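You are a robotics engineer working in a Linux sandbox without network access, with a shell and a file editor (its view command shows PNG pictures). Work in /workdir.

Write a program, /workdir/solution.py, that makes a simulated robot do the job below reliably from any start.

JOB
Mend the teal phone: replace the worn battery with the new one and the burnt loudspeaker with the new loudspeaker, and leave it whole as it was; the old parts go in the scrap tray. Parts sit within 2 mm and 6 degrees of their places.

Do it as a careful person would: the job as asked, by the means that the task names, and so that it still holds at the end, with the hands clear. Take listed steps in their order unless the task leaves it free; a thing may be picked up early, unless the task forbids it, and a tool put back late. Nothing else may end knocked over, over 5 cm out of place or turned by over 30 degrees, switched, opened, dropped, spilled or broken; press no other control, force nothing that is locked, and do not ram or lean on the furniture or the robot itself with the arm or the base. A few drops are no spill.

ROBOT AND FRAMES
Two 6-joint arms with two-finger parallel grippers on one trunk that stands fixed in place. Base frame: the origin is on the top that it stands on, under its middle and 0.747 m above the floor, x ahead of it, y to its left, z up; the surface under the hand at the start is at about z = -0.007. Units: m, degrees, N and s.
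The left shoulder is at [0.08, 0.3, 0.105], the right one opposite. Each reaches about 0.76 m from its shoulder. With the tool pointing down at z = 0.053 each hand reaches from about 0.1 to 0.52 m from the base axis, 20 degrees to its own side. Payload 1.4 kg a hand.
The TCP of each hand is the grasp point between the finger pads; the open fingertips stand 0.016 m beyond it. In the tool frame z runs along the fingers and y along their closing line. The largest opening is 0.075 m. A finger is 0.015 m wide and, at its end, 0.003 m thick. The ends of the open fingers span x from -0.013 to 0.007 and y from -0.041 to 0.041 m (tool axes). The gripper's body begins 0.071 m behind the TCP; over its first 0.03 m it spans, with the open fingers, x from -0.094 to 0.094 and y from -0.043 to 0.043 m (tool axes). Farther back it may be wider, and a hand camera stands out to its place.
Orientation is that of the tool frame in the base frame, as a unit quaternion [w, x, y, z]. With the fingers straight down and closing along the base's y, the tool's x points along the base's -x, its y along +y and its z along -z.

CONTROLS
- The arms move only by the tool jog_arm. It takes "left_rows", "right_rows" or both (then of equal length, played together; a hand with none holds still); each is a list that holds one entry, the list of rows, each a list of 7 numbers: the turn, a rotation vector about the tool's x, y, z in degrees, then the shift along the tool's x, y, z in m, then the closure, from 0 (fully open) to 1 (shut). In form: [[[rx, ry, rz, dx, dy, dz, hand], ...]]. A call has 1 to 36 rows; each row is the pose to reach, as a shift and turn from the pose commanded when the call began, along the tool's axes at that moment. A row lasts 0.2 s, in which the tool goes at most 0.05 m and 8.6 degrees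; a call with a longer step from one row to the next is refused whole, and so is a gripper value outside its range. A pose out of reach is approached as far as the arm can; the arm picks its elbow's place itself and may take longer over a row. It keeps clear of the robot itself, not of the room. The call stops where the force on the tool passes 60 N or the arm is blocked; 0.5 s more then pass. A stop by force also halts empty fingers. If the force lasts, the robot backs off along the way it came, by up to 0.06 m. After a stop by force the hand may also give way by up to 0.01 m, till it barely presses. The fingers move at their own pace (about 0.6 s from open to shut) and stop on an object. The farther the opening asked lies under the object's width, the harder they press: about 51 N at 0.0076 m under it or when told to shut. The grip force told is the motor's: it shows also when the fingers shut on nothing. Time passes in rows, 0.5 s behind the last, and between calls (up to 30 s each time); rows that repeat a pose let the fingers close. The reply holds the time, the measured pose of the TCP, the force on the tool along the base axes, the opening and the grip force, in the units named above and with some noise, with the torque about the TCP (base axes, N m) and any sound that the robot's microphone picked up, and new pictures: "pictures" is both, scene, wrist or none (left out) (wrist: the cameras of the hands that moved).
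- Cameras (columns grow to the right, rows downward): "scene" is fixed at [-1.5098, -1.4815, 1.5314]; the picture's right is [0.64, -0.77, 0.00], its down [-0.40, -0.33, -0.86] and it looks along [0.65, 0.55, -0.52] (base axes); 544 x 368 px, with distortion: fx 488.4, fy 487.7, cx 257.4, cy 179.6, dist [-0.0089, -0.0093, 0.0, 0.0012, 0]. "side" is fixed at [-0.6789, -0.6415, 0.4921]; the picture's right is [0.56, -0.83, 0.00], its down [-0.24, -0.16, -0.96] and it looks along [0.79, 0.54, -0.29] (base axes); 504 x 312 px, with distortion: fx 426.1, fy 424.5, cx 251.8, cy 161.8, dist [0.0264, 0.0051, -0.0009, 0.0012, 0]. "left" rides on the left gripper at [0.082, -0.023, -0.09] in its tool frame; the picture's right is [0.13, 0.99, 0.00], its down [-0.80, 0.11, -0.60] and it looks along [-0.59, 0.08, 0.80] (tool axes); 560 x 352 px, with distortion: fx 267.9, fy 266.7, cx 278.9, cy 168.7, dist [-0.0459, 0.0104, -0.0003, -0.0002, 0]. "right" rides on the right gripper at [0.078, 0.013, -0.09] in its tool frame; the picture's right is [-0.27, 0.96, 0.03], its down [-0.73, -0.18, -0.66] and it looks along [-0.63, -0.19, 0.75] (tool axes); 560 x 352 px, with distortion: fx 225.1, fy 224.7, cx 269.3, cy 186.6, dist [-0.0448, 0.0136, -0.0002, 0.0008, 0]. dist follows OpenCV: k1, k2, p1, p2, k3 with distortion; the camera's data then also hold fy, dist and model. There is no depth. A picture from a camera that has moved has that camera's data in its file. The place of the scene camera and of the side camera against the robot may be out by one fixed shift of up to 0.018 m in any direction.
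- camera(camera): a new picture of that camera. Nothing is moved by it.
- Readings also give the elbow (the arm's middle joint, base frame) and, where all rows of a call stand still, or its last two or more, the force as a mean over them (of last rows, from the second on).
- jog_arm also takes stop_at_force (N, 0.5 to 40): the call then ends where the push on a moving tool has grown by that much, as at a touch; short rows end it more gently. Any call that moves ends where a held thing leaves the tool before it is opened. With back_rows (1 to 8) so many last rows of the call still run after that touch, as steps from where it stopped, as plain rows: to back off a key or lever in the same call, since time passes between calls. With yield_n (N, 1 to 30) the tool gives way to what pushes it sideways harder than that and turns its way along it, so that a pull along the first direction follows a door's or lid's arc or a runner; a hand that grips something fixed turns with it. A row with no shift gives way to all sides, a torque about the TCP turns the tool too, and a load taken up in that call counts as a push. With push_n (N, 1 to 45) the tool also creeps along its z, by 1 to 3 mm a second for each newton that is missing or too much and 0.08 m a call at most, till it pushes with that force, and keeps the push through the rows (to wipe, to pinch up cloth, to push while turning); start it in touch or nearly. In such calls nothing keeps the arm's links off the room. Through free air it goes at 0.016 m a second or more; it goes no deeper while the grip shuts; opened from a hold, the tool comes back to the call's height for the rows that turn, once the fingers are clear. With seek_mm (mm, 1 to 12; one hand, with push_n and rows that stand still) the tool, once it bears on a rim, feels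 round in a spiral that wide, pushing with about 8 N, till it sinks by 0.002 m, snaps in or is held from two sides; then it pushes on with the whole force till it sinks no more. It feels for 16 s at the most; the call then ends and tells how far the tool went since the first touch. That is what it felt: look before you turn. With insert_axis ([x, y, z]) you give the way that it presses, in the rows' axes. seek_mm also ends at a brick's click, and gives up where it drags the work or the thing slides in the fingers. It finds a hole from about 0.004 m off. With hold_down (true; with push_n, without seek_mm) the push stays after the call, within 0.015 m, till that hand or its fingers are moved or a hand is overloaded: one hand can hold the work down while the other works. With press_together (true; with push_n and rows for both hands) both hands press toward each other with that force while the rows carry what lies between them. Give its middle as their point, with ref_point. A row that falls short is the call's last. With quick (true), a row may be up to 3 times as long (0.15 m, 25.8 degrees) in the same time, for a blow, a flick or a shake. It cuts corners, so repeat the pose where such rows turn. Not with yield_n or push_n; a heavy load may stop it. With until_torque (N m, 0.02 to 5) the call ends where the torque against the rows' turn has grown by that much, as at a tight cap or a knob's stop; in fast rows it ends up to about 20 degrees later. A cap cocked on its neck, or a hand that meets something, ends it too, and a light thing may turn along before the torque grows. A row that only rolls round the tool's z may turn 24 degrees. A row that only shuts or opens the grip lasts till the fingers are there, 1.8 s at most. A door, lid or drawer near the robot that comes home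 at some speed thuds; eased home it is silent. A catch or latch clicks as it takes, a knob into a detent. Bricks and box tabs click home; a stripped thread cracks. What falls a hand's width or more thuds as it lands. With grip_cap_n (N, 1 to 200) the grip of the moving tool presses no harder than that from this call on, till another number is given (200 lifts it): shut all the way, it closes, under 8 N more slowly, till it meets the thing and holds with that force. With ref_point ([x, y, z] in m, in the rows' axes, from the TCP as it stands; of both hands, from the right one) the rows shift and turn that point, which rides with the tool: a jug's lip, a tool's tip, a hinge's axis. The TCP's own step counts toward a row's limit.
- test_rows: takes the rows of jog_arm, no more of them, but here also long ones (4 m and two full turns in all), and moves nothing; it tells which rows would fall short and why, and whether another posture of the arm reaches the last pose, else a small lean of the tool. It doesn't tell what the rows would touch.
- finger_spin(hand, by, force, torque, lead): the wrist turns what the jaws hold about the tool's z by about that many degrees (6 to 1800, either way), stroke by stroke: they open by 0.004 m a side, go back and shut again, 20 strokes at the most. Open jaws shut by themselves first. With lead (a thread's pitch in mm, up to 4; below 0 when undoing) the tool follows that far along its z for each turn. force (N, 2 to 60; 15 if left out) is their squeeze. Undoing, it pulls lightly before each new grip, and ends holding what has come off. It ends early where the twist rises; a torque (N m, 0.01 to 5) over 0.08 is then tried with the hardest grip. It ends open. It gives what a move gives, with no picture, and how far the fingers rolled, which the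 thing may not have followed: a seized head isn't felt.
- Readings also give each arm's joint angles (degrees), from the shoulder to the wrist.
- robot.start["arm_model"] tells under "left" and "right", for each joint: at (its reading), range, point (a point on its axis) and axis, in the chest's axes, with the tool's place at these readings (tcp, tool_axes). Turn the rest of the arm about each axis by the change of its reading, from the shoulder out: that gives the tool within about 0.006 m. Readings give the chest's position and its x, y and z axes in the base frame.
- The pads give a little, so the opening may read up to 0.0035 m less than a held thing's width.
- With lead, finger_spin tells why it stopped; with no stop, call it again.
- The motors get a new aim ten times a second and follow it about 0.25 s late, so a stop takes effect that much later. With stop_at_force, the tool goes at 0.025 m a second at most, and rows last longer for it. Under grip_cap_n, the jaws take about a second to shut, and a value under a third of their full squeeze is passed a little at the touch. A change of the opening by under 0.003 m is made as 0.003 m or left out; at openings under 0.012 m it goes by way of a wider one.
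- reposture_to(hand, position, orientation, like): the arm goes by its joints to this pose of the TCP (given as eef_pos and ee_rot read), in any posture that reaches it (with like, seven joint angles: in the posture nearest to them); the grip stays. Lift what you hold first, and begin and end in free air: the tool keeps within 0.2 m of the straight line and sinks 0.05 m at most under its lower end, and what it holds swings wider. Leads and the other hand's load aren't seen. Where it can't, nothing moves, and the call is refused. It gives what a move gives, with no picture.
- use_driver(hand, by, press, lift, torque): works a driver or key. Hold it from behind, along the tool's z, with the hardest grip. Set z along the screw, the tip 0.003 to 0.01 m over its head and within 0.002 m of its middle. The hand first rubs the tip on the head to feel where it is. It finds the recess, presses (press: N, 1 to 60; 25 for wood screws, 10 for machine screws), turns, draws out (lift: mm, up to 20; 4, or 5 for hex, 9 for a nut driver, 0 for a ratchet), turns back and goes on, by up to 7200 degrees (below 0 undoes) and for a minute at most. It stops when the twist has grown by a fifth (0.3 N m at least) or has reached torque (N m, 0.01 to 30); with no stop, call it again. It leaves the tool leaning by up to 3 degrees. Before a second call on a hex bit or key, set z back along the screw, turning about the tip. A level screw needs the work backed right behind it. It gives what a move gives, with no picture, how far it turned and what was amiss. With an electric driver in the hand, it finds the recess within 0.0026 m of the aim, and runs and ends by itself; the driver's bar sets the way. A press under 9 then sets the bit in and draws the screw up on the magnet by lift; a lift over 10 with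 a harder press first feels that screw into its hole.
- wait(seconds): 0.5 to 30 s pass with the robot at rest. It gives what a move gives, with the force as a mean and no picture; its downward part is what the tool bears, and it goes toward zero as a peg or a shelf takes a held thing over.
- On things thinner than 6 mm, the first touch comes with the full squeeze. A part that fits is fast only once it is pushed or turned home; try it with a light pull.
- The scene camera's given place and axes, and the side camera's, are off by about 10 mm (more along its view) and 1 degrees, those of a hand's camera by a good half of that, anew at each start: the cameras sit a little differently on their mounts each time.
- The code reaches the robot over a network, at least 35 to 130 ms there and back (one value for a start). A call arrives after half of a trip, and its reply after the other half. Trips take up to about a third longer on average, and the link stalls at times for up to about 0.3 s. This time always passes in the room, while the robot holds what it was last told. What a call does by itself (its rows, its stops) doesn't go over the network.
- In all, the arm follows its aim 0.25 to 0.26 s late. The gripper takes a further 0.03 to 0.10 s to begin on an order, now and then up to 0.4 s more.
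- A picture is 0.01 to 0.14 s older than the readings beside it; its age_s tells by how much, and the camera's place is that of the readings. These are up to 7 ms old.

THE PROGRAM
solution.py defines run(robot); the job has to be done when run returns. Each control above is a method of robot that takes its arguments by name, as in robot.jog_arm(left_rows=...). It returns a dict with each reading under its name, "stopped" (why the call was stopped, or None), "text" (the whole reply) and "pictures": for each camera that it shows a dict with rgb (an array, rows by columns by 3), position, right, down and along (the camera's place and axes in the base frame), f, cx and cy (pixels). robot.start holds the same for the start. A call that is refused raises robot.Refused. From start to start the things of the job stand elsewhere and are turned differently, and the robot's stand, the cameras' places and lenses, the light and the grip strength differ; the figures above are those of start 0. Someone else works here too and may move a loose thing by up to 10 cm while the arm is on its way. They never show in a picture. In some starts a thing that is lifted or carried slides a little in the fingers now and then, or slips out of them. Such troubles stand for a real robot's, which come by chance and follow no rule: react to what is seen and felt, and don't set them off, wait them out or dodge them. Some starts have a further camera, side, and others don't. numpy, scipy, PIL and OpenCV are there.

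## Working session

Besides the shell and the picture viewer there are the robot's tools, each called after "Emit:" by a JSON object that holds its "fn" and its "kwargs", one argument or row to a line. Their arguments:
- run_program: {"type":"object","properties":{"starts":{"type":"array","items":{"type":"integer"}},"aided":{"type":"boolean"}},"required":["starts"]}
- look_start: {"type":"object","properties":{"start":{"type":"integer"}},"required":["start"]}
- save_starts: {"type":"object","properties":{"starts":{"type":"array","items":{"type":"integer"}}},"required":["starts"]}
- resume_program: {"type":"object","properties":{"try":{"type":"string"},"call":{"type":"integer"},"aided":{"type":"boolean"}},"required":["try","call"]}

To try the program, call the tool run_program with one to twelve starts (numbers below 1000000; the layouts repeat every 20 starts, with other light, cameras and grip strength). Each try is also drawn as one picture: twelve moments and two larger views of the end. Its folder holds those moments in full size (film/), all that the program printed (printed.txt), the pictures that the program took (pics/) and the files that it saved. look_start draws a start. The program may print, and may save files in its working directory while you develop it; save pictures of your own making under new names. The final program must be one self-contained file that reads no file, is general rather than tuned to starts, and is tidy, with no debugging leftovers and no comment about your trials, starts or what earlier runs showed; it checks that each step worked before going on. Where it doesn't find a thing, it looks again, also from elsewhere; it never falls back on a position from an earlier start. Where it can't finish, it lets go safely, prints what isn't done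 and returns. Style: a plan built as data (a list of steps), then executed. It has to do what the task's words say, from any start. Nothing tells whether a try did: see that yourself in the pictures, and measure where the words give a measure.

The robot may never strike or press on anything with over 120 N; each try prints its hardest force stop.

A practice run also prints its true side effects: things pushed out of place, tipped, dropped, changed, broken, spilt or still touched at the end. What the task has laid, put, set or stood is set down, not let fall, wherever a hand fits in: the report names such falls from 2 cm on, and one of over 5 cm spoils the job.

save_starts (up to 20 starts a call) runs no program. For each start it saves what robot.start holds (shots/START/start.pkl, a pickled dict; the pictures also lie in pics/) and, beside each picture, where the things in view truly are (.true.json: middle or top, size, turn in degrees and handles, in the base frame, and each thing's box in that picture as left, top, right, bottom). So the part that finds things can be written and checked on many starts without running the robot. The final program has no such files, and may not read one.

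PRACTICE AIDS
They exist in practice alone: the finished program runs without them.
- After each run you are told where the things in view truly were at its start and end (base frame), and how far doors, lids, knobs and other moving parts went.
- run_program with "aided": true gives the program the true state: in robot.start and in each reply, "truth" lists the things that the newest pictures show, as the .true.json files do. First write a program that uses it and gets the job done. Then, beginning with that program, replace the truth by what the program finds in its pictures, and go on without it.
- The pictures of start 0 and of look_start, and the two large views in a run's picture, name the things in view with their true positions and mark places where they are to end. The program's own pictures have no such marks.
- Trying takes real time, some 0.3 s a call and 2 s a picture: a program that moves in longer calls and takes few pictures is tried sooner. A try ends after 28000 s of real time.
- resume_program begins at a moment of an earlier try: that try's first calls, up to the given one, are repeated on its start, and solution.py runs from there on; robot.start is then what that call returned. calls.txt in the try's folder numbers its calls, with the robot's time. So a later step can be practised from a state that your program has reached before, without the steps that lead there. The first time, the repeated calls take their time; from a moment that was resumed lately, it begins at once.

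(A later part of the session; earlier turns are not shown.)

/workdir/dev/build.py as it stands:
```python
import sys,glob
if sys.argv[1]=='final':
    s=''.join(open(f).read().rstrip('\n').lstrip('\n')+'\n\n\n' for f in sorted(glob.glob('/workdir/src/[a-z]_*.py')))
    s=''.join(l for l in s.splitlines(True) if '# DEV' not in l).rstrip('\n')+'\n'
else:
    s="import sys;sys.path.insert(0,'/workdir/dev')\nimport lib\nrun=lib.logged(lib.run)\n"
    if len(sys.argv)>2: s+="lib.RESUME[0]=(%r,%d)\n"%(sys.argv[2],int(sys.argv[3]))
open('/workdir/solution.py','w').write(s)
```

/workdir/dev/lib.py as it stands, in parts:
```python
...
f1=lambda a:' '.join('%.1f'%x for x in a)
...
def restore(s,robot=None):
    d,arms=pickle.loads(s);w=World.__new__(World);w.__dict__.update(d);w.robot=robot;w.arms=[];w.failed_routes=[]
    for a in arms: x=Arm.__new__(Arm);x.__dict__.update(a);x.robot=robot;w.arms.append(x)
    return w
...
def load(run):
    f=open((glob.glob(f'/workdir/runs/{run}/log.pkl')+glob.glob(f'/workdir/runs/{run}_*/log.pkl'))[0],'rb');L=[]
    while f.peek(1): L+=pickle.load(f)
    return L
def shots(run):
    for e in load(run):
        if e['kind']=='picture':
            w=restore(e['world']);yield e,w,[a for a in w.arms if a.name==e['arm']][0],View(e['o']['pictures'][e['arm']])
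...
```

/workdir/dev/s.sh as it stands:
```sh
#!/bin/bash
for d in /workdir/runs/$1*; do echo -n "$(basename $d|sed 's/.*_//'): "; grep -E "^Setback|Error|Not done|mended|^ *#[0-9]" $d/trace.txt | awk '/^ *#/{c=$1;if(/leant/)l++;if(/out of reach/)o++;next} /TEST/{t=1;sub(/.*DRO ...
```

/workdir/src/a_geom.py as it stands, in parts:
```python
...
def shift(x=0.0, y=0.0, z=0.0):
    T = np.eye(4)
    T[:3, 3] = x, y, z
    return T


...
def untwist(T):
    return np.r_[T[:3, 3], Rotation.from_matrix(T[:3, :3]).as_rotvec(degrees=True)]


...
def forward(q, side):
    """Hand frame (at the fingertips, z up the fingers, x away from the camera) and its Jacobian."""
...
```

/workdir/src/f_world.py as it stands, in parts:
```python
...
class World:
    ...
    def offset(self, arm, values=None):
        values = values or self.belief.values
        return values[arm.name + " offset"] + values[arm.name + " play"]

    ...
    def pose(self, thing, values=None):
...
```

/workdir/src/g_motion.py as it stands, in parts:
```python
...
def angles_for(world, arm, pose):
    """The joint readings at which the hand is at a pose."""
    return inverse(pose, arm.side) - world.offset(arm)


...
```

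```bash
cd /workdir; ls runs/059_start212/pics/*right.png | sed 's/.*\///;s/.png//' | tail -4 | tr '\n' ' '; cat > dev/m.py <<'E'
import cv2,numpy as np,sys,glob
cols,sc=int(sys.argv[1]),float(sys.argv[2]);ims=[]
for a in sys.argv[3:]:
    run,cs=a.split(':')
    for c in cs.split(','):
        f=sorted(glob.glob(f'/workdir/runs/{run}/pics/*right.png'))[-1] if c=='lastr' else glob.glob(f'/workdir/runs/{run}/pics/{int(c):03d}_*.png')[0]
        im=cv2.imread(f)[::-1,::-1].copy();im=cv2.resize((255*(im/255.)**.75).astype(np.uint8),None,fx=sc,fy=sc,interpolation=cv2.INTER_AREA);cv2.putText(im,run[-3:]+' '+f.split('/')[-1],(3,14),0,0.5,(0,255,255),1);ims.append(im)
while len(ims)%cols: ims.append(0*ims[0])
cv2.imwrite('/workdir/pics/m2.png',np.vstack([np.hstack(ims[i:i+cols]) for i in range(0,len(ims),cols)]))
E
python3 dev/m.py 3 0.75 059_start220:56,58,235,237,241,243,276,282 059_start212:lastr
```

```text
244_right 249_right 251_right 257_right 
```

View /workdir/pics/m2.png

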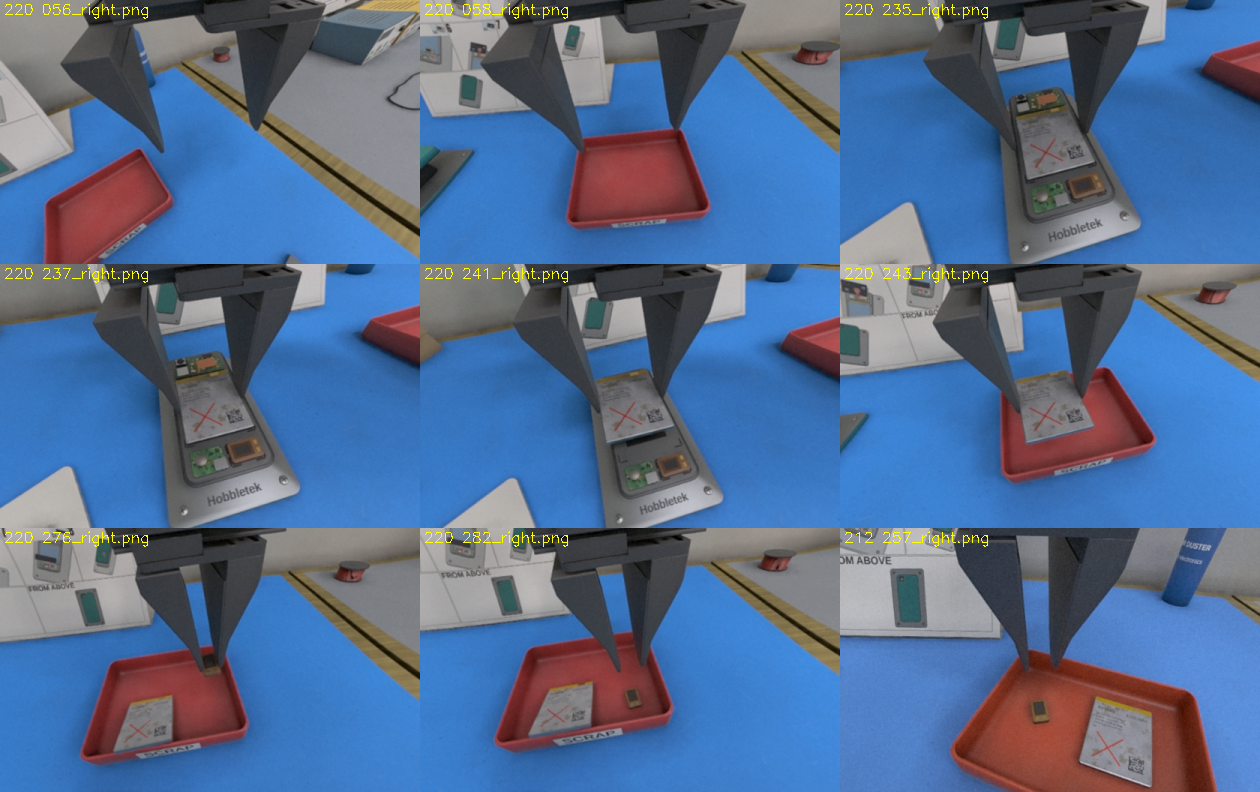

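```bash
cd /workdir/dev; python3 build.py dev; cat lib.py
```

```text
import glob,pickle,sys,time,copy,os
for f in sorted(glob.glob('/workdir/src/[a-z]_*.py')): exec(compile(open(f).read(),f,'exec'))
np.set_printoptions(suppress=True,linewidth=200,precision=2)
f2=lambda a:' '.join('%6.2f'%x for x in a)
f1=lambda a:' '.join('%.1f'%x for x in a)
LOG=[];CALLS=[0];QUIET=[False];WORLD=[None]
def snapshot(w):
    d={k:v for k,v in w.__dict__.items() if k not in('robot','arms','failed_routes')}
    return pickle.dumps((d,[{k:v for k,v in a.__dict__.items() if k!='robot'} for a in w.arms]))
def restore(s,robot=None):
    d,arms=pickle.loads(s);w=World.__new__(World);w.__dict__.update(d);w.robot=robot;w.arms=[];w.failed_routes=[]
    for a in arms: x=Arm.__new__(Arm);x.__dict__.update(a);x.robot=robot;w.arms.append(x)
    return w
def trace(kind,arm,reply,**k):
    if kind=='fit':
        r=k['fit']
        if not QUIET[0]: print('      fit %-13s'%k['thing'],f2(r.change),'score %.2f share %.2f'%(r.score,r.share))
        return
    CALLS[0]+=1;e=dict(kind=kind,call=CALLS[0],arm=arm.name,q=arm.angles.copy(),aim=arm.aim.copy(),gap=float(arm.gap),o=reply)
    if kind=='picture':
        WORLD[0]=k['world'];e['world']=snapshot(k['world']);print('   #%d picture %s'%(CALLS[0],arm.name))
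    else:
        extra={k:v for k,v in reply.items() if not k.startswith(('left_','right_','chest','time','text','truth','pict')) and 'allow' not in k and v is not None}
        print('   #%d %s %s n%d t%.0f'%(CALLS[0],kind,arm.name[0],k.get('rows',0),reply.get('time_s',0)),'p',f1(forward(arm.angles,arm.side)[0][:3,3]),'| dq',f1(arm.angles-arm.aim),'| F',f1(arm.force),'| gap %.1f'%arm.gap,extra or '')
    flush();LOG.append(e)
def flush():
    with open('log.pkl','ab') as f:
        while LOG: pickle.dump([LOG.pop(0)],f)
def dump():
    if WORLD[0]: LOG.append(dict(kind='end',call=CALLS[0],world=snapshot(WORLD[0])))
    flush()
def load(run):
    f=open((glob.glob(f'/workdir/runs/{run}/log.pkl')+glob.glob(f'/workdir/runs/{run}_*/log.pkl'))[0],'rb');L=[]
    while f.peek(1): L+=pickle.load(f)
    return L
def shots(run):
    for e in load(run):
        if e['kind']=='picture':
            w=restore(e['world']);yield e,w,[a for a in w.arms if a.name==e['arm']][0],View(e['o']['pictures'][e['arm']])
def overlay(view,sc=3,both=True):
    sk,off,sure,res=view.last;(x,y),(h,w)=sk.corner,sk.image.shape[:2]
    up=lambda im:cv2.resize((255*(np.clip(im[...,::-1],0,255)/255.)**.65).astype(np.uint8),None,fx=sc,fy=sc,interpolation=cv2.INTER_CUBIC)
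    im=up(view.image[y:y+h,x:x+w])
    for p,s,r in zip(sk.uv-sk.corner,sure/sk.weights,res):
        cv2.circle(im,tuple(np.round(((p+.5)*sc-.5)*16).astype(int)),18,(0,255,0) if s>.2 and abs(r)<.4 else (0,0,255) if s>.2 else (255,0,255),-1,cv2.LINE_AA,4)
    return np.hstack([im[::-1,::-1],up(sk.recoloured())[::-1,::-1]]) if both else im[::-1,::-1]
def tile(ims,cols,out='/workdir/pics/m.png'):
    rows=[]
    for i in range(0,len(ims),cols):
        r=ims[i:i+cols];H=max(a.shape[0] for a in r);rows.append(np.hstack([np.pad(a,((0,H-a.shape[0]),(0,2),(0,0))) for a in r]))
    W=max(a.shape[1] for a in rows);cv2.imwrite(out,np.vstack([np.pad(a,((0,2),(0,W-a.shape[1]),(0,0))) for a in rows]))
def logged(main):
    def run(robot):
        import contextlib,traceback
        with open('trace.txt','w') as f, contextlib.redirect_stdout(f):
            try: main(robot)
            except BaseException: traceback.print_exc(file=f)
            finally: dump()
    return run
def orthoimg(v,A,s,hx,hy,k,z=0,before=[]):
    X,Y=np.meshgrid(np.arange(hx,-hx,-1/k),np.arange(hy,-hy,-1/k),indexing='ij')
    return v.colours_at(apply(A,np.stack([X,Y,0*X+z],-1)*s),before)
def gridded(im,hx,hy,k,step=5,gam=.75):
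    im=np.ascontiguousarray(np.uint8(255*(np.clip(im[...,::-1],0,255)/255)**gam))
    for x in range(-int(hx//step)*step,int(hx)+1,step): r=int((hx-x)*k);cv2.line(im,(0,r),(8,r),(0,255,255));cv2.putText(im,str(x),(9,r+4),0,.35,(0,255,255))
    for y in range(-int(hy//step)*step,int(hy)+1,step): c=int((hy-y)*k);cv2.line(im,(c,0),(c,8),(0,255,255));cv2.putText(im,str(y),(c-8,19),0,.35,(0,255,255))
    return im
def resume(run,call,robot):
    e=[e for e in load(run) if e['call']==call and 'world' in e][-1];CALLS[0]=call;WORLD[0]=restore(e['world'],robot);return WORLD[0]
def state(w): print('STATE',{k:f1(untwist(w.pose(k))) for k in w.loose|({'phone'}&set(w.belief.values))},'scale %.3f table %.1f'%(w.size,w.table),[f1(w.belief.values[n+' offset']) for n in('left','right')])
def steps(w,S):
    WORLD[0]=w
    for f,*a in S:
        print('STEP',f.__name__,a,'call',CALLS[0],'cpu %.0f'%time.process_time());LOG.append(dict(kind='step',call=CALLS[0],world=snapshot(w)))
        f(w,*a);state(w)
def tracked(run):
    import re
    T={};c=None
    for l in open(f'/workdir/runs/{run}/trace.txt'):
        if m:=re.match(r' *#(\d+) picture',l): c=int(m[1]);T[c]=[]
        if m:=re.match(r' *fit ([a-z ]+?) +-?\d',l): T[c].append(m[1])
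    for e,w,a,v in shots(run):
        t=T.get(e['call'],[])
        if t and len(t)<6 and 'fingers' not in t and all(x in w.belief.values for x in t): yield e,w,a,v,list(dict.fromkeys(t))
RESUME=[None]
def mark(w,f,a):
    WORLD[0]=w;print('STEP',f.__name__,list(a),'call',CALLS[0],'cpu %.0f'%time.process_time());LOG.append(dict(kind='step',call=CALLS[0],world=snapshot(w),step=(f.__name__,*a)))
def resumed(w,todo):
    if not RESUME[0]: return w,todo
    run,call=RESUME[0];e=[e for e in load(run) if e['call']<=call and e['kind']=='step'][-1];w=resume(run,call,w.robot)
    return w,todo[[(f.__name__,*a) for f,*a in todo].index(e['step']):]
```

Emit:
{"fn": "run_program", "kwargs": {
  "starts": [220,218]
}}

```text
start 220: the program ran to its end; ended at 809 s after 514 calls; force stops 0; side effects: none; picture: runs/060_start220/film.png
truly, at the start (base frame, m): phone frame middle [0.35, 0.038, 0.026], turned -100.0 degrees; battery middle [0.287, 0.245, 0.007], turned 127.0 degrees; loudspeaker middle [0.309, 0.18, 0.007], turned 87.0 degrees; back shell middle [0.35, 0.038, 0.029], turned -100.0 degrees; scrap top [0.313, -0.282, -0.003], turned -97.0 degrees; scrap tray middle [0.313, -0.282, 0.006], turned -97.0 degrees; parts rest middle [0.295, 0.216, -0.001], turned -71.0 degrees; air duster can middle [0.584, -0.496, 0.083], turned -68.0 degrees; leaflet middle [0.602, -0.088, 0.116], turned -100.0 degrees; shell carton middle [0.723, 0.417, 0.077], turned -111.0 degrees; shell carton middle [0.728, 0.421, 0.044], turned -106.0 degrees; shell carton middle [0.732, 0.424, 0.01], turned -113.0 degrees
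truly, at the end (base frame, m): phone frame middle [0.35, 0.038, 0.026], turned -100.0 degrees; battery middle [0.343, 0.04, 0.029], turned -101.0 degrees; back shell middle [0.35, 0.038, 0.029], turned -101.0 degrees; worn battery middle [0.307, -0.254, -0.001], turned -94.0 degrees; burnt loudspeaker middle [0.304, -0.315, -0.001], turned 148.0 degrees; scrap top [0.313, -0.282, -0.003], turned -97.0 degrees; scrap tray middle [0.313, -0.282, 0.006], turned -97.0 degrees; parts rest middle [0.295, 0.215, -0.001], turned -71.0 degrees; air duster can middle [0.584, -0.496, 0.083], turned -68.0 degrees

start 218: the program ran to its end; ended at 656 s after 416 calls; force stops 0; side effects: none; picture: runs/060_start218/film.png
truly, at the start (base frame, m): phone frame middle [0.339, 0.04, 0.024], turned -85.0 degrees; battery middle [0.321, 0.209, 0.005], turned -33.0 degrees; loudspeaker middle [0.361, 0.154, 0.005], turned -52.0 degrees; back shell middle [0.339, 0.04, 0.027], turned -85.0 degrees; scrap top [0.37, -0.237, -0.006], turned -68.0 degrees; scrap tray middle [0.37, -0.237, 0.002], turned -68.0 degrees; parts rest middle [0.338, 0.184, -0.004], turned -45.0 degrees; leaflet middle [0.547, 0.176, 0.12], turned -84.0 degrees; air duster can middle [0.63, -0.418, 0.085], turned -104.0 degrees; shell carton middle [0.531, 0.563, 0.072], turned -130.0 degrees; shell carton middle [0.537, 0.565, 0.039], turned -125.0 degrees; shell carton middle [0.542, 0.567, 0.007], turned -132.0 degrees
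truly, at the end (base frame, m): phone frame middle [0.339, 0.04, 0.024], turned -85.0 degrees; battery middle [0.332, 0.04, 0.026], turned -85.0 degrees; back shell middle [0.339, 0.04, 0.027], turned -85.0 degrees; worn battery middle [0.362, -0.217, -0.004], turned -64.0 degrees; burnt loudspeaker middle [0.388, -0.276, -0.004], turned 148.0 degrees; scrap top [0.37, -0.237, -0.006], turned -68.0 degrees; scrap tray middle [0.37, -0.237, 0.002], turned -68.0 degrees; parts rest middle [0.338, 0.184, -0.004], turned -45.0 degrees; shell carton middle [0.531, 0.563, 0.072], turned -130.0 degrees; shell carton middle [0.537, 0.565, 0.039], turned -125.0 degrees; shell carton middle [0.542, 0.567, 0.007], turned -132.0 degrees; leaflet middle [0.549, 0.176, 0.12], turned -85.0 degrees; air duster can middle [0.63, -0.418, 0.085], turned -104.0 degrees
```

```bash
cd /workdir/dev; ./s.sh 060; cat > t1.py <<'E'
from lib import *
for run in sys.argv[1:]:
    print(run)
    for e in load(run):
        if e['kind']=='step':
            w=restore(e['world'])
            if w.tray is not None and e['step'][0]!='install': print(e['call'],e['step'],'tray',f1(w.tray[:3,3]),'phone',f1(untwist(w.pose('phone'))),'R',f1(w.belief.values['right offset']),'L',f1(w.belief.values['left offset']),'tab %.1f'%w.table)
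E
python3 t1.py 060_start220; grep -E "LAID" ../runs/060_start220/trace.txt; cat > t2.py <<'E'
from lib import *
# shift of the phone estimate / right hand between find_tray and the scrap steps
R=[]
for d in sorted(glob.glob('/workdir/runs/0[456]*/log.pkl')):
    run=d.split('/')[-2]
    try: L=[e for e in load(run) if e['kind']=='step']
    except Exception: continue
    a=[e for e in L if e.get('step')==('find','new battery')];b=[e for e in L if e.get('step')==('install','new battery')]
    if not(a and b): continue
    a,b=restore(a[0]['world']),restore(b[0]['world']);arm=a.arms[1]
    q=angles_for(a,arm,shift(*a.tray[:3,3]))
    R.append((run,forward(q+b.offset(arm),-1)[0][:3,3]-a.tray[:3,3],b.pose('phone')[:3,3]-a.pose('phone')[:3,3]))
for r in sorted(R,key=lambda r:-np.nan_to_num(norm(r[1])))[:10]: print(r[0],f1(r[1]),'|',f1(r[2]))
print(len(R),np.nanstd([r[1] for r in R],0),np.nanmean([r[1] for r in R],0))
E
python3 t2.py
```

```text
start218: #416 The phone is mended.; 
start220: #514 The phone is mended.; 
060_start220
47 ('find', 'new battery') tray 305.0 -275.2 -5.9 phone 342.1 34.4 29.4 0.1 -0.0 -10.7 R 1.0 -0.5 2.3 -1.5 -0.5 2.8 L 0.7 1.6 -0.3 1.5 1.9 0.2 tab -9.9
52 ('find', 'new speaker') tray 305.0 -275.2 -5.9 phone 340.9 35.2 30.0 0.1 -0.0 -10.7 R 1.2 -0.6 2.3 -1.4 -0.5 2.9 L 0.7 1.2 0.1 1.4 1.9 0.3 tab -9.5
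56 ('set_aside', 'shell') tray 305.0 -275.2 -5.9 phone 340.8 35.3 30.0 0.1 -0.0 -10.6 R 1.2 -0.6 2.3 -1.4 -0.5 2.9 L 0.7 1.2 0.2 1.4 1.9 0.3 tab -9.4
90 ('set_aside', 'upper cover') tray 305.0 -275.2 -5.9 phone 338.3 35.7 32.7 0.1 0.0 -10.5 R 1.5 -1.4 2.4 -0.7 -0.5 3.2 L 1.0 0.5 -0.0 2.4 1.9 0.7 tab -7.4
120 ('set_aside', 'lower cover') tray 305.0 -275.2 -5.9 phone 336.5 36.6 33.5 0.1 0.1 -10.3 R 1.8 -1.6 2.4 -0.6 -0.6 3.2 L 1.0 0.0 0.6 2.4 1.9 1.0 tab -6.7
157 ('scrap', 'worn battery') tray 305.0 -275.2 -5.9 phone 336.7 36.0 34.2 0.1 0.1 -10.7 R 1.7 -1.7 2.3 -0.4 -0.5 3.5 L 1.1 0.3 0.0 2.8 1.9 0.7 tab -6.0
204 ('scrap', 'burnt speaker') tray 325.3 -269.0 -5.4 phone 352.7 50.9 30.4 0.3 0.1 -7.1 R 1.3 2.4 -3.1 -0.5 -0.9 -0.4 L -2.1 0.8 0.0 2.3 2.1 1.0 tab -9.8
507 ('check_phone',) tray 325.3 -269.0 -5.4 phone 349.4 51.7 32.8 0.3 0.2 -8.4 R 1.4 1.6 -2.3 -0.7 -1.3 1.0 L -1.8 0.4 0.2 2.8 1.9 0.0 tab -7.5
509 ('withdraw',) tray 325.3 -269.0 -5.4 phone 349.4 51.6 32.9 0.3 0.3 -8.4 R 1.4 1.6 -2.3 -0.7 -1.3 1.0 L -1.8 0.4 0.2 2.8 1.9 0.0 tab -7.3
      LAID   3.70  -0.35   0.23   0.07  -0.14  -0.28
      LAID   1.52  -1.20  -0.89  -0.31  -0.40  -0.08
      LAID   1.27  -0.08  -0.15   0.34   0.12   0.16
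      LAID   4.64   1.49  -2.72   0.06  -0.84   0.37
      LAID   3.56  -0.43  -2.91  -0.05  -0.57  -0.01
      LAID   3.03   5.06  -1.20   0.91  -0.61   0.23
060_start220 23.6 4.9 5.0 | 8.6 18.8 0.8
058_start201 -3.6 7.4 3.7 | -8.2 4.1 2.8
041_start161 -3.6 4.1 4.4 | -6.1 0.6 3.8
043_start177 -4.6 -0.0 4.8 | -3.1 -2.4 2.6
040_start137 -4.6 0.2 4.6 | -3.4 -2.7 3.1
043_start176 -5.1 3.7 0.8 | -7.3 0.1 1.8
055_start196 -5.5 2.3 2.0 | -6.2 -1.5 2.4
043_start175 -1.5 0.9 5.8 | -2.3 -1.2 4.4
043_start171 -5.7 0.6 -1.9 | -4.5 -1.9 -1.0
043_start156 -4.8 2.8 -1.6 | -6.4 -0.3 0.3
72 [4.01 1.71 2.1 ] [-0.98  1.16  0.9 ]
```

```bash
cd /workdir/dev; T=../runs/060_start220/trace.txt; awk '/STEP calibrate/,/STEP find_tray/' $T | grep -E "fit|picture" | tr -s ' ' | cut -c1-110; grep -n "fingers" $T | head -8| tr -s ' '; awk '/STEP scrap \[.worn/,/STEP scrap \[.burnt/' $T | sed 's/| dq[^|]*//' | tr -s ' ' | cut -c1-110 | head -75
```

```text
 #19 picture left
 fit phone 1.34 -0.27 -0.97 -0.07 -0.05 0.07 0.79 score 0.72 share 0.96
 #21 picture left
 fit phone -0.03 0.19 -0.07 -0.30 -0.00 0.07 -0.02 score 0.73 share 0.97
 #23 picture left
 fit phone -1.01 0.12 -0.26 0.33 -0.16 0.00 -0.14 score 0.76 share 0.91
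 #25 picture left
 #27 picture left
 #29 picture left
 #31 picture left
 #33 picture right
 fit phone 13.16 -11.67 -1.96 0.54 -1.78 1.13 0.00 score 0.69 share 1.00
 #35 picture right
 fit phone -0.15 4.28 -0.37 -0.47 1.42 0.58 -0.09 score 0.70 share 0.98
 #37 picture right
 fit phone 1.01 -0.99 2.62 -0.38 -0.01 -0.60 -1.38 score 0.67 share 0.84
 #39 picture right
 #41 picture right
 #43 picture right
 #45 picture right
4: fit fingers -5.34 -4.56 6.17 -0.02 -0.53 -0.02 0.00 score 0.81 share 1.00
7: fit fingers -0.06 -0.10 0.16 0.04 -0.09 0.12 0.00 score 0.81 share 1.00
10: fit fingers -0.14 0.03 -0.00 0.01 -0.02 -0.06 0.00 score 0.83 share 1.00
13: fit fingers 2.87 -0.66 -1.51 0.22 0.00 -0.15 -0.00 score 0.72 share 1.00
16: fit fingers -0.11 0.04 0.09 0.05 0.00 -0.02 0.00 score 0.83 share 1.00
19: fit fingers -0.25 0.01 0.14 0.01 -0.00 0.11 0.00 score 0.72 share 1.00
STEP scrap ['worn battery'] call 157 cpu 18
 #158 play l n14 t254 p 190.8 429.2 135.2 | F 0.4 -1.0 -0.6 | gap 65.2 
 #159 play r n21 t259 p 346.4 35.2 52.8 | F 0.4 0.6 0.2 | gap 66.7 
 #160 picture right
 fit phone 1.05 3.56 2.10 -1.43 0.54 -0.07 0.17 score 0.74 share 0.97
 #161 play r n5 t261 p 348.5 35.2 45.2 | F -2.0 -1.8 -0.4 | gap 24.9 
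 #162 picture right
 fit phone -0.01 -0.05 0.41 -0.61 0.42 -0.00 0.09 score 0.75 share 0.76
 settle -0.65 -2.05 -10.46 -1.05 0.79 -0.07 | -0.05 1.16 0.43 -0.30 0.18 0.02
 #163 play r n6 t263 p 346.7 32.7 37.0 | F -0.9 1.1 -0.4 | gap 24.9 
 settle 1.50 0.80 -2.22 0.02 0.04 0.10 | -0.07 0.56 -0.48 -0.07 -0.04 -0.17
 #164 play r n6 t264 p 347.3 32.8 36.3 | F -3.3 -2.8 -1.0 | gap 24.9 
 settle 1.36 0.72 -1.51 0.11 -0.05 0.02 | -0.07 0.31 -0.21 -0.21 -0.04 -0.09
 #165 play r n6 t266 p 349.8 35.5 37.9 | F -2.3 -1.9 -1.5 | gap 24.9 
 settle -1.77 -2.08 -3.14 -0.39 0.79 -0.07 | -0.14 0.28 0.35 0.21 -0.28 -0.08
 #166 play r n6 t268 p 348.5 34.3 34.0 | F 0.1 0.2 0.0 | gap 24.9 
 settle -0.53 -1.00 0.97 0.12 0.26 -0.07 | -0.15 -0.22 0.22 0.10 -0.26 -0.09
 #167 play r n6 t270 p 348.1 33.8 34.2 | F -1.2 -1.0 -0.1 | gap 24.9 
 settle 0.00 -0.34 0.77 0.29 0.17 -0.07 | -0.16 -0.22 0.25 -0.12 -0.32 -0.09
 #168 picture right
 fit phone -0.87 0.54 0.12 -0.36 0.33 0.06 0.10 score 0.73 share 0.74
 ALIGN -0.74 0.37 0.97 0.19 0.33 0.01
 #169 play r n9 t272 p 347.7 33.5 32.5 | F 5.0 3.0 6.9 | gap 24.9 
 PUSH -2 -0.28 -0.20 -1.67 -0.03 -0.08 0.03 
 #170 picture right
 fit phone -0.33 -0.13 0.12 -0.28 0.17 0.02 0.12 score 0.73 share 0.74
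 FELT ['phone'] -0.34 0.74 -0.83 0.15 0.41 0.00 0.9953543311405257
 #171 play r n6 t274 p 348.1 34.8 41.2 | F -0.7 -0.3 0.1 | gap 24.9 
 #172 play r n5 t276 p 348.1 36.1 42.9 | F 1.0 0.2 0.4 | gap 55.9 
 #173 picture right
 fit phone 0.04 0.20 -0.84 -0.15 0.09 0.03 -0.14 score 0.73 share 0.93
 settle -2.01 -1.85 -7.52 -0.63 0.56 0.05 | 0.04 0.23 1.40 -0.79 0.05 -0.01
 #174 play r n6 t278 p 344.4 33.1 35.1 | F -2.4 -2.8 -1.0 | gap 55.9 
 settle 2.19 1.74 0.32 0.27 -0.42 -0.01 | 0.00 0.22 -0.54 -0.16 0.11 0.01
 #175 play r n6 t280 p 346.6 33.9 35.0 | F -0.9 0.1 -0.9 | gap 55.9 
 settle 0.42 0.44 0.37 -0.04 0.04 0.00 | 0.00 0.31 -0.63 0.38 0.00 0.00
 #176 picture right
 fit phone -0.30 0.28 0.10 -0.14 0.14 0.08 0.02 score 0.72 share 0.91
 ALIGN 0.22 0.76 0.45 -0.03 0.04 0.07
 settle 0.21 0.71 -4.42 -0.03 0.04 0.07 | 0.04 0.26 0.55 -0.76 -0.01 -0.02
 #177 play r n6 t282 p 347.1 33.8 31.5 | F -0.3 0.8 0.0 | gap 55.9 
 settle 0.09 0.74 -0.97 -0.01 -0.15 0.14 | 0.11 0.07 0.06 -0.23 0.12 -0.03
 #178 play r n6 t283 p 347.1 34.4 31.5 | F -0.8 -0.3 0.5 | gap 55.9 
 settle 0.05 0.10 -1.03 -0.25 -0.19 -0.19 | 0.11 0.06 0.10 -0.11 0.30 0.30
 #179 play r n6 t285 p 346.8 34.9 31.5 | F 1.6 0.9 -0.3 | gap 55.9 
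 settle -0.16 0.02 -0.98 -0.28 -0.11 -0.16 | 0.11 0.11 0.01 0.00 0.27 0.28
 #180 play r n6 t287 p 347.4 34.9 29.5 | F -0.2 0.3 -0.2 | gap 55.9 
 settle -0.56 -0.49 1.17 -0.36 -0.04 -0.07 | 0.11 0.08 -0.42 0.56 0.28 0.19
 #181 play r n6 t289 p 347.3 34.7 29.6 | F -0.7 -1.0 0.0 | gap 55.9 
 settle -0.48 -0.35 1.04 -0.32 -0.07 -0.08 | 0.11 0.06 -0.36 0.47 0.27 0.20
 #182 play r n6 t290 p 347.1 34.3 30.5 | F 1.0 0.4 -0.1 | gap 55.9 
 settle -0.11 0.02 0.14 -0.28 -0.15 -0.08 | 0.12 0.10 -0.24 0.23 0.30 0.21
 #183 picture right
 fit phone 0.25 -0.32 -0.10 -0.17 0.18 -0.08 -0.04 score 0.72 share 0.91
 ALIGN 0.15 -0.32 0.06 -0.30 -0.11 -0.17
 #184 play r n3 t292 p 347.1 34.1 30.6 | F 1.1 2.1 -0.1 | gap 48.8 
 GAP worn battery 48.800000000000004 48.47593237208736 0.9934729581487887
 #185 picture right
 fit phone 0.16 -0.17 0.05 -0.16 0.04 0.03 -0.02 score 0.72 share 0.87
 GRIPPED 0.17 -0.21 0.02 -0.30 -0.03 -0.21 0.9940187371822414
 #186 play r n9 t295 p 346.7 34.3 30.8 | F -1.4 0.5 -1.8 | gap 48.8 
 PUSH 1 -0.43 0.13 0.20 0.02 0.11 0.05 
 #187 play r n9 t297 p 346.1 34.5 31.2 | F -1.3 0.0 -1.8 | gap 48.8 
 PUSH 3 -1.03 0.37 0.59 -0.00 0.15 0.03 
 #188 play r n9 t299 p 346.1 34.3 31.5 | F -1.1 0.2 -5.9 | gap 48.8 
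 PUSH 5 -1.01 0.16 0.93 0.06 0.21 0.06 
 #189 play r n9 t302 p 345.8 34.4 31.6 | F 0.8 -1.3 -9.2 | gap 48.8 
 PUSH 7 -1.31 0.26 1.05 -0.02 0.18 0.04 
 #190 play r n9 t304 p 346.3 34.0 31.9 | F 0.3 -0.4 -9.2 | gap 48.8 
 PUSH 9 -0.79 -0.12 1.33 0.06 0.20 -0.01 
 #191 play r n9 t306 p 348.8 41.5 52.3 | F 0.1 -0.2 -0.9 | gap 48.8 {'heard': 'pop'}
 PUSH 11 1.85 7.80 22.00 2.55 -1.17 0.11 pop
 #192 play r n6 t308 p 352.3 42.0 62.4 | F -3.8 -4.2 -1.5 | gap 48.8 
 #193 picture right
 fit worn battery 0.10 -0.35 -0.23 0.30 -0.90 0.14 -0.74 score 0.76 share 0.80
```

```bash
cd /workdir/dev; T=../runs/060_start220/trace.txt; awk '/#193 /,/#209 /' $T | tr -s ' ' | cut -c1-150 | head -60; cat > t3.py <<'E'
from lib import *
for e,w,a,v in shots('060_start220'):
    if 155<e['call']<215: print(e['call'],a.name[0],'phone',f1(untwist(w.pose('phone'))),'R',f1(w.belief.values['right offset']),'play',f1(w.belief.values['right play']),'sd',f1(np.sqrt(np.diag(w.belief.covariance))[w.belief.index['right offset']]),'eig %.1e'%np.linalg.eigvalsh(w.belief.covariance)[0])
E
python3 t3.py
```

```text
 #193 picture right
 fit worn battery 0.10 -0.35 -0.23 0.30 -0.90 0.14 -0.74 score 0.76 share 0.80
 fit phone -0.60 -0.61 0.00 -0.20 0.09 0.06 0.10 score 0.73 share 0.55
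 #194 play r n16 t312 p 291.7 -262.6 65.3 | dq -0.4 0.1 0.0 0.2 -0.0 -0.1 | F -0.3 0.7 0.0 | gap 48.8 
 #195 picture right
 TRAY there [ 36. 32. 10. 310.] [1703. 1. 3. 11.]
 #196 play r n7 t314 p 273.6 -286.8 89.9 | dq -0.2 -0.6 0.3 -0.2 0.1 -0.1 | F -0.7 -0.7 -1.0 | gap 48.8 
 #197 picture right
 TRAY 325.3 -269.0 153.8 104.2 87.51044464111328
 #198 play r n7 t316 p 308.1 -256.3 47.9 | dq -0.1 -0.4 1.0 -0.1 -0.1 -0.4 | F -0.1 0.0 -1.2 | gap 48.8 
 #199 play r n8 t318 p 308.8 -256.5 5.9 | dq -0.2 0.1 0.3 0.4 -0.1 -0.2 | F 0.4 0.1 0.0 | gap 48.8 
 #200 play r n10 t321 p 307.5 -256.3 -1.5 | dq -0.2 -0.7 -0.5 2.2 -0.0 0.1 | F 0.2 0.6 7.9 | gap 48.8 
 LAID 4.64 1.49 -2.72 0.06 -0.84 0.37
 #201 play r n3 t322 p 307.2 -256.4 -1.3 | dq 0.1 0.3 0.1 0.1 0.0 0.0 | F 1.3 0.4 4.2 | gap 48.8 
 #202 play r n3 t324 p 307.3 -256.7 -1.3 | dq -0.0 0.3 0.1 0.1 0.0 -0.0 | F 1.2 0.4 0.8 | gap 55.9 
 #203 play r n11 t326 p 308.7 -256.4 49.1 | dq 0.0 0.3 -0.2 0.1 0.0 0.0 | F 0.8 0.4 -0.2 | gap 55.9 
 #204 picture right
 fit worn battery -1.61 -0.92 0.04 0.10 -1.05 0.05 0.20 score 0.85 share 1.00
STATE {'shell': '325.2 427.8 -1.0 0.4 0.6 48.8', 'new speaker': '308.9 192.1 2.6 0.9 -0.2 179.5', 'upper cover': '179.2 104.2 -2.0 -0.3 -1.1 -41.8', '
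STEP scrap ['burnt speaker'] call 204 cpu 21
 #205 play r n14 t330 p 299.0 32.9 54.9 | dq 0.6 -0.2 0.6 -0.8 -0.2 0.4 | F -0.8 -1.4 0.0 | gap 27.7 
 #206 picture right
 fit phone 1.33 1.95 1.48 -0.28 0.08 0.01 -0.10 score 0.68 share 0.96
 #207 play r n5 t332 p 301.6 30.7 46.7 | dq 0.2 -0.1 0.2 0.2 -0.2 -0.1 | F -3.2 -3.7 -1.0 | gap 17.9 
 #208 picture right
 fit phone -2.54 1.38 -0.01 -0.51 0.15 0.35 0.00 score 0.67 share 0.89
 settle 0.09 0.88 -8.95 -0.39 -0.15 0.06 | 0.19 0.59 1.09 -1.43 0.33 0.14
 #209 play r n6 t334 p 301.0 27.4 34.2 | dq -0.2 0.0 1.5 -0.4 -0.1 -0.1 | F -1.9 -1.0 -1.2 | gap 17.9 
157 l phone 336.8 36.1 34.0 0.1 0.1 -10.7 R 1.7 -1.6 2.3 -0.5 -0.5 3.5 play 0.0 0.0 0.0 0.0 0.0 -0.0 sd 0.3 0.8 1.2 0.6 0.3 0.8 eig 6.4e-04
160 r phone 336.7 36.0 34.2 0.1 0.1 -10.7 R 1.7 -1.7 2.3 -0.4 -0.5 3.5 play 0.0 0.0 0.0 0.0 0.0 -0.0 sd 0.3 0.8 1.2 0.6 0.3 0.8 eig 4.6e-05
162 r phone 347.9 46.1 32.4 0.2 0.0 -8.1 R 1.5 1.0 -1.5 -0.2 -0.8 0.7 play 0.0 -0.0 0.1 -0.0 -0.0 -0.0 sd 0.2 0.6 1.0 0.6 0.3 0.6 eig 4.6e-05
168 r phone 350.1 48.5 32.0 0.2 0.0 -7.6 R 1.4 1.7 -2.5 -0.1 -0.8 0.2 play 0.0 -0.1 0.0 -0.1 -0.0 -0.0 sd 0.2 0.5 0.9 0.6 0.2 0.6 eig 4.6e-05
170 r phone 351.3 49.7 31.5 0.3 0.0 -7.4 R 1.4 2.1 -2.9 -0.1 -0.9 -0.1 play -0.0 -0.1 0.0 -0.2 0.0 -0.0 sd 0.2 0.5 0.9 0.6 0.2 0.6 eig 4.6e-05
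173 r phone 351.9 50.4 31.4 0.3 0.1 -7.3 R 1.3 2.3 -3.3 -0.1 -0.9 -0.2 play -0.0 -0.0 0.0 -0.2 0.0 -0.0 sd 0.2 0.5 0.8 0.6 0.2 0.6 eig 4.6e-05
176 r phone 352.1 50.6 31.5 0.3 0.1 -7.2 R 1.3 2.4 -3.4 -0.1 -0.9 -0.3 play -0.1 -0.1 0.0 -0.2 0.0 -0.0 sd 0.2 0.5 0.8 0.5 0.2 0.6 eig 4.6e-05
183 r phone 352.3 50.9 31.3 0.3 0.1 -7.2 R 1.3 2.5 -3.5 -0.1 -0.9 -0.3 play -0.1 -0.1 0.0 -0.2 0.1 -0.0 sd 0.2 0.5 0.8 0.5 0.2 0.5 eig 4.6e-05
185 r phone 352.5 51.0 31.2 0.3 0.1 -7.2 R 1.3 2.5 -3.5 -0.1 -0.9 -0.4 play -0.0 -0.1 -0.0 -0.2 0.1 -0.0 sd 0.2 0.5 0.8 0.5 0.2 0.5 eig 4.6e-05
193 r phone 352.6 51.1 31.1 0.3 0.1 -7.1 R 1.3 2.5 -3.5 -0.1 -0.9 -0.4 play -0.0 -0.1 0.0 -0.2 0.0 -0.0 sd 0.2 0.5 0.8 0.5 0.2 0.5 eig 4.6e-05
195 r phone 352.7 51.0 30.8 0.3 0.1 -7.1 R 1.3 2.5 -3.3 -0.3 -0.9 -0.4 play -0.0 -0.0 -0.0 -0.1 0.0 0.0 sd 0.2 0.4 0.7 0.5 0.2 0.5 eig 4.6e-05
197 r phone 352.7 51.0 30.8 0.3 0.1 -7.1 R 1.3 2.5 -3.3 -0.3 -0.9 -0.4 play -0.0 -0.0 -0.0 -0.0 0.0 0.0 sd 0.2 0.4 0.7 0.5 0.2 0.5 eig 4.6e-05
204 r phone 352.7 51.0 30.8 0.3 0.1 -7.1 R 1.3 2.5 -3.3 -0.3 -0.9 -0.4 play -0.0 -0.0 -0.0 -0.0 0.0 0.0 sd 0.2 0.4 0.7 0.5 0.2 0.5 eig 4.6e-05
206 r phone 352.7 50.9 30.4 0.3 0.1 -7.1 R 1.3 2.4 -3.1 -0.5 -0.9 -0.4 play 0.0 -0.0 -0.0 -0.0 -0.0 0.0 sd 0.2 0.4 0.7 0.5 0.2 0.5 eig 4.6e-05
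208 r phone 351.6 52.4 30.7 0.3 0.1 -8.0 R 1.4 2.4 -3.1 -0.6 -1.0 0.6 play 0.0 0.1 0.1 -0.0 -0.1 0.0 sd 0.2 0.4 0.7 0.5 0.2 0.4 eig 4.6e-05
213 r phone 351.1 52.7 30.8 0.3 0.1 -8.3 R 1.4 2.3 -2.9 -0.7 -1.1 0.9 play -0.3 0.0 0.1 -0.1 -0.0 0.0 sd 0.2 0.4 0.7 0.5 0.2 0.4 eig 4.6e-05
```

```bash
cd /workdir/dev; cat ed.py; grep -n "\.tray" ../src/*.py; sed -n '/^def chart_tray/,/^SWEEP/p' ../src/h_search.py; sed -n '/    def spot/,/    def see(/p' ../src/f_world.py
```

```text
def sub(f,*pairs):
    f='/workdir/src/'+[x for x in __import__('os').listdir('/workdir/src') if x.startswith(f+'_')][0];s=open(f).read()
    for a,b in zip(pairs[::2],pairs[1::2]):
        assert s.count(a)==1,(s.count(a),a);s=s.replace(a,b)
    open(f,'w').write(s)
def func(f,name,new):
    import re
    f='/workdir/src/'+[x for x in __import__('os').listdir('/workdir/src') if x.startswith(f+'_')][0];s=open(f).read()
    m=re.search(r'^( *)def %s\(.*\n(?:\n*\1 .*\n)+'%name,s,re.M);assert m,name
    a,b=s[:m.start()],s[m.end():]
    if not new: a=a.rstrip('\n')+'\n'
    open(f,'w').write(a+new+b)
../src/f_world.py:58:        self.bench, self.tray = Bench(self.table + 10), None
../src/h_search.py:103:        world.tray = None
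../src/h_search.py:108:    world.tray = flat(*middle, world.table + 4, yaw + 90 * (sides[1] > sides[0]))
../src/h_search.py:122:    beyond = (abs(apply(inv(world.tray), world.bench.points))[..., :2] - (82, 60)).max(2)
../src/h_search.py:129:    if world.tray is None:
../src/h_search.py:132:        if see_tray(world, *look_at(world, drawn_back(world, xy if world.tray is None else world.tray[:2, 3]))):
../src/i_skills.py:97:    ends = apply(world.tray, [(way * (45 - radius(part) / 2), 0, HEIGHT[part]) for way in (1, -1)])
../src/i_skills.py:272:    return part in world.loose and all(abs(apply(inv(world.tray), world.pose(part)[:3, 3])) < (72, 52, 20))
def chart_tray(world, bench):
    """Takes the tray's pose from a map, if the whole tray shows in it."""
    red = cv2.morphologyEx(np.uint8(bench.share(RED) > 0.5), cv2.MORPH_OPEN, np.ones((4, 4)))
    if red.sum() * CELL ** 2 < 2000:
        world.tray = None
        return False
    cells = bench.points[red > 0][:, :2]
    middle = bench.peaks(blur(np.float32(red), 50 / CELL), 1)[0]
    middle, sides, yaw = cv2.minAreaRect(cells[norm(cells - middle, axis=1) < 150])
    world.tray = flat(*middle, world.table + 4, yaw + 90 * (sides[1] > sides[0]))
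    print("      TRAY", f1(middle), f1(sides), yaw)  # DEV
    return 135 < max(sides) < 205 and 100 < min(sides) < 160


def see_tray(world, arm, view):
    bench = Bench(world.table + 22)
    bench.add(view, world.camera(arm), world.in_hand(arm))
    return chart_tray(world, bench)


def tray_is_there(world, arm):
    """Tells whether the camera shows the tray where it was, as far as the hand leaves it in sight."""
    kinds = world.bench.kinds(world.picture(arm), world.camera(arm), world.in_hand(arm))
    beyond = (abs(apply(inv(world.tray), world.bench.points))[..., :2] - (82, 60)).max(2)
    inside, outside = kinds[beyond < -18].sum(0), kinds[(beyond > 25) & (beyond < 80)].sum(0)
    print("      TRAY there", inside, outside)  # DEV
    return inside[MAT] + outside[RED] + 5 < 0.1 * inside[RED]


def find_tray(world):
    if world.tray is None:
        chart_tray(world, world.bench)
    for xy in SWEEP:
        if see_tray(world, *look_at(world, drawn_back(world, xy if world.tray is None else world.tray[:2, 3]))):
            return
    raise Setback("the scrap tray is nowhere to be seen")


SWEEP = np.array([(x, y) for y in (330, 170, 10, -150, -310) for x in (220, 370)], float)
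    def spot(self, arm, view, thing, heights, allowed):
        """Looks for a thing anywhere in a picture, with its top near one of the heights over the bench."""
        def suppose(place):
            def level(values):
                camera = self.camera(arm, values)
                ray, z = camera[:3, :3] @ seen[:3, 3], values["table"][0] + height * (1 + values["scale"][0] / 100)
                return flat(*camera[:3, 3] + ray * (z - camera[2, 3]) / ray[2], heading(camera @ seen))

            seen, height = inv(self.camera(arm)) @ place, place[2, 3] - self.table
            return lambda: self.belief.define(
                thing, level, [8, 8, 0.4, 0.2, 0.2, 7] if thing == "phone" else [5, 5, 7, 2, 2, 7])

        name = thing if thing != "phone" else "shell" if "shell" in self.seated else "frame"
        places = [place @ turn("z", yaw) for height in heights for place in
                  likely_places(view, self.camera(arm), name, self.table + height, self.in_hand(arm), allowed)
                  for yaw in (0, 180)]
        return self.best_match(arm, view, thing, [suppose(place) for place in places], GOOD_SCORE, 1, 0)

    def see(self, arm, view, thing):
```

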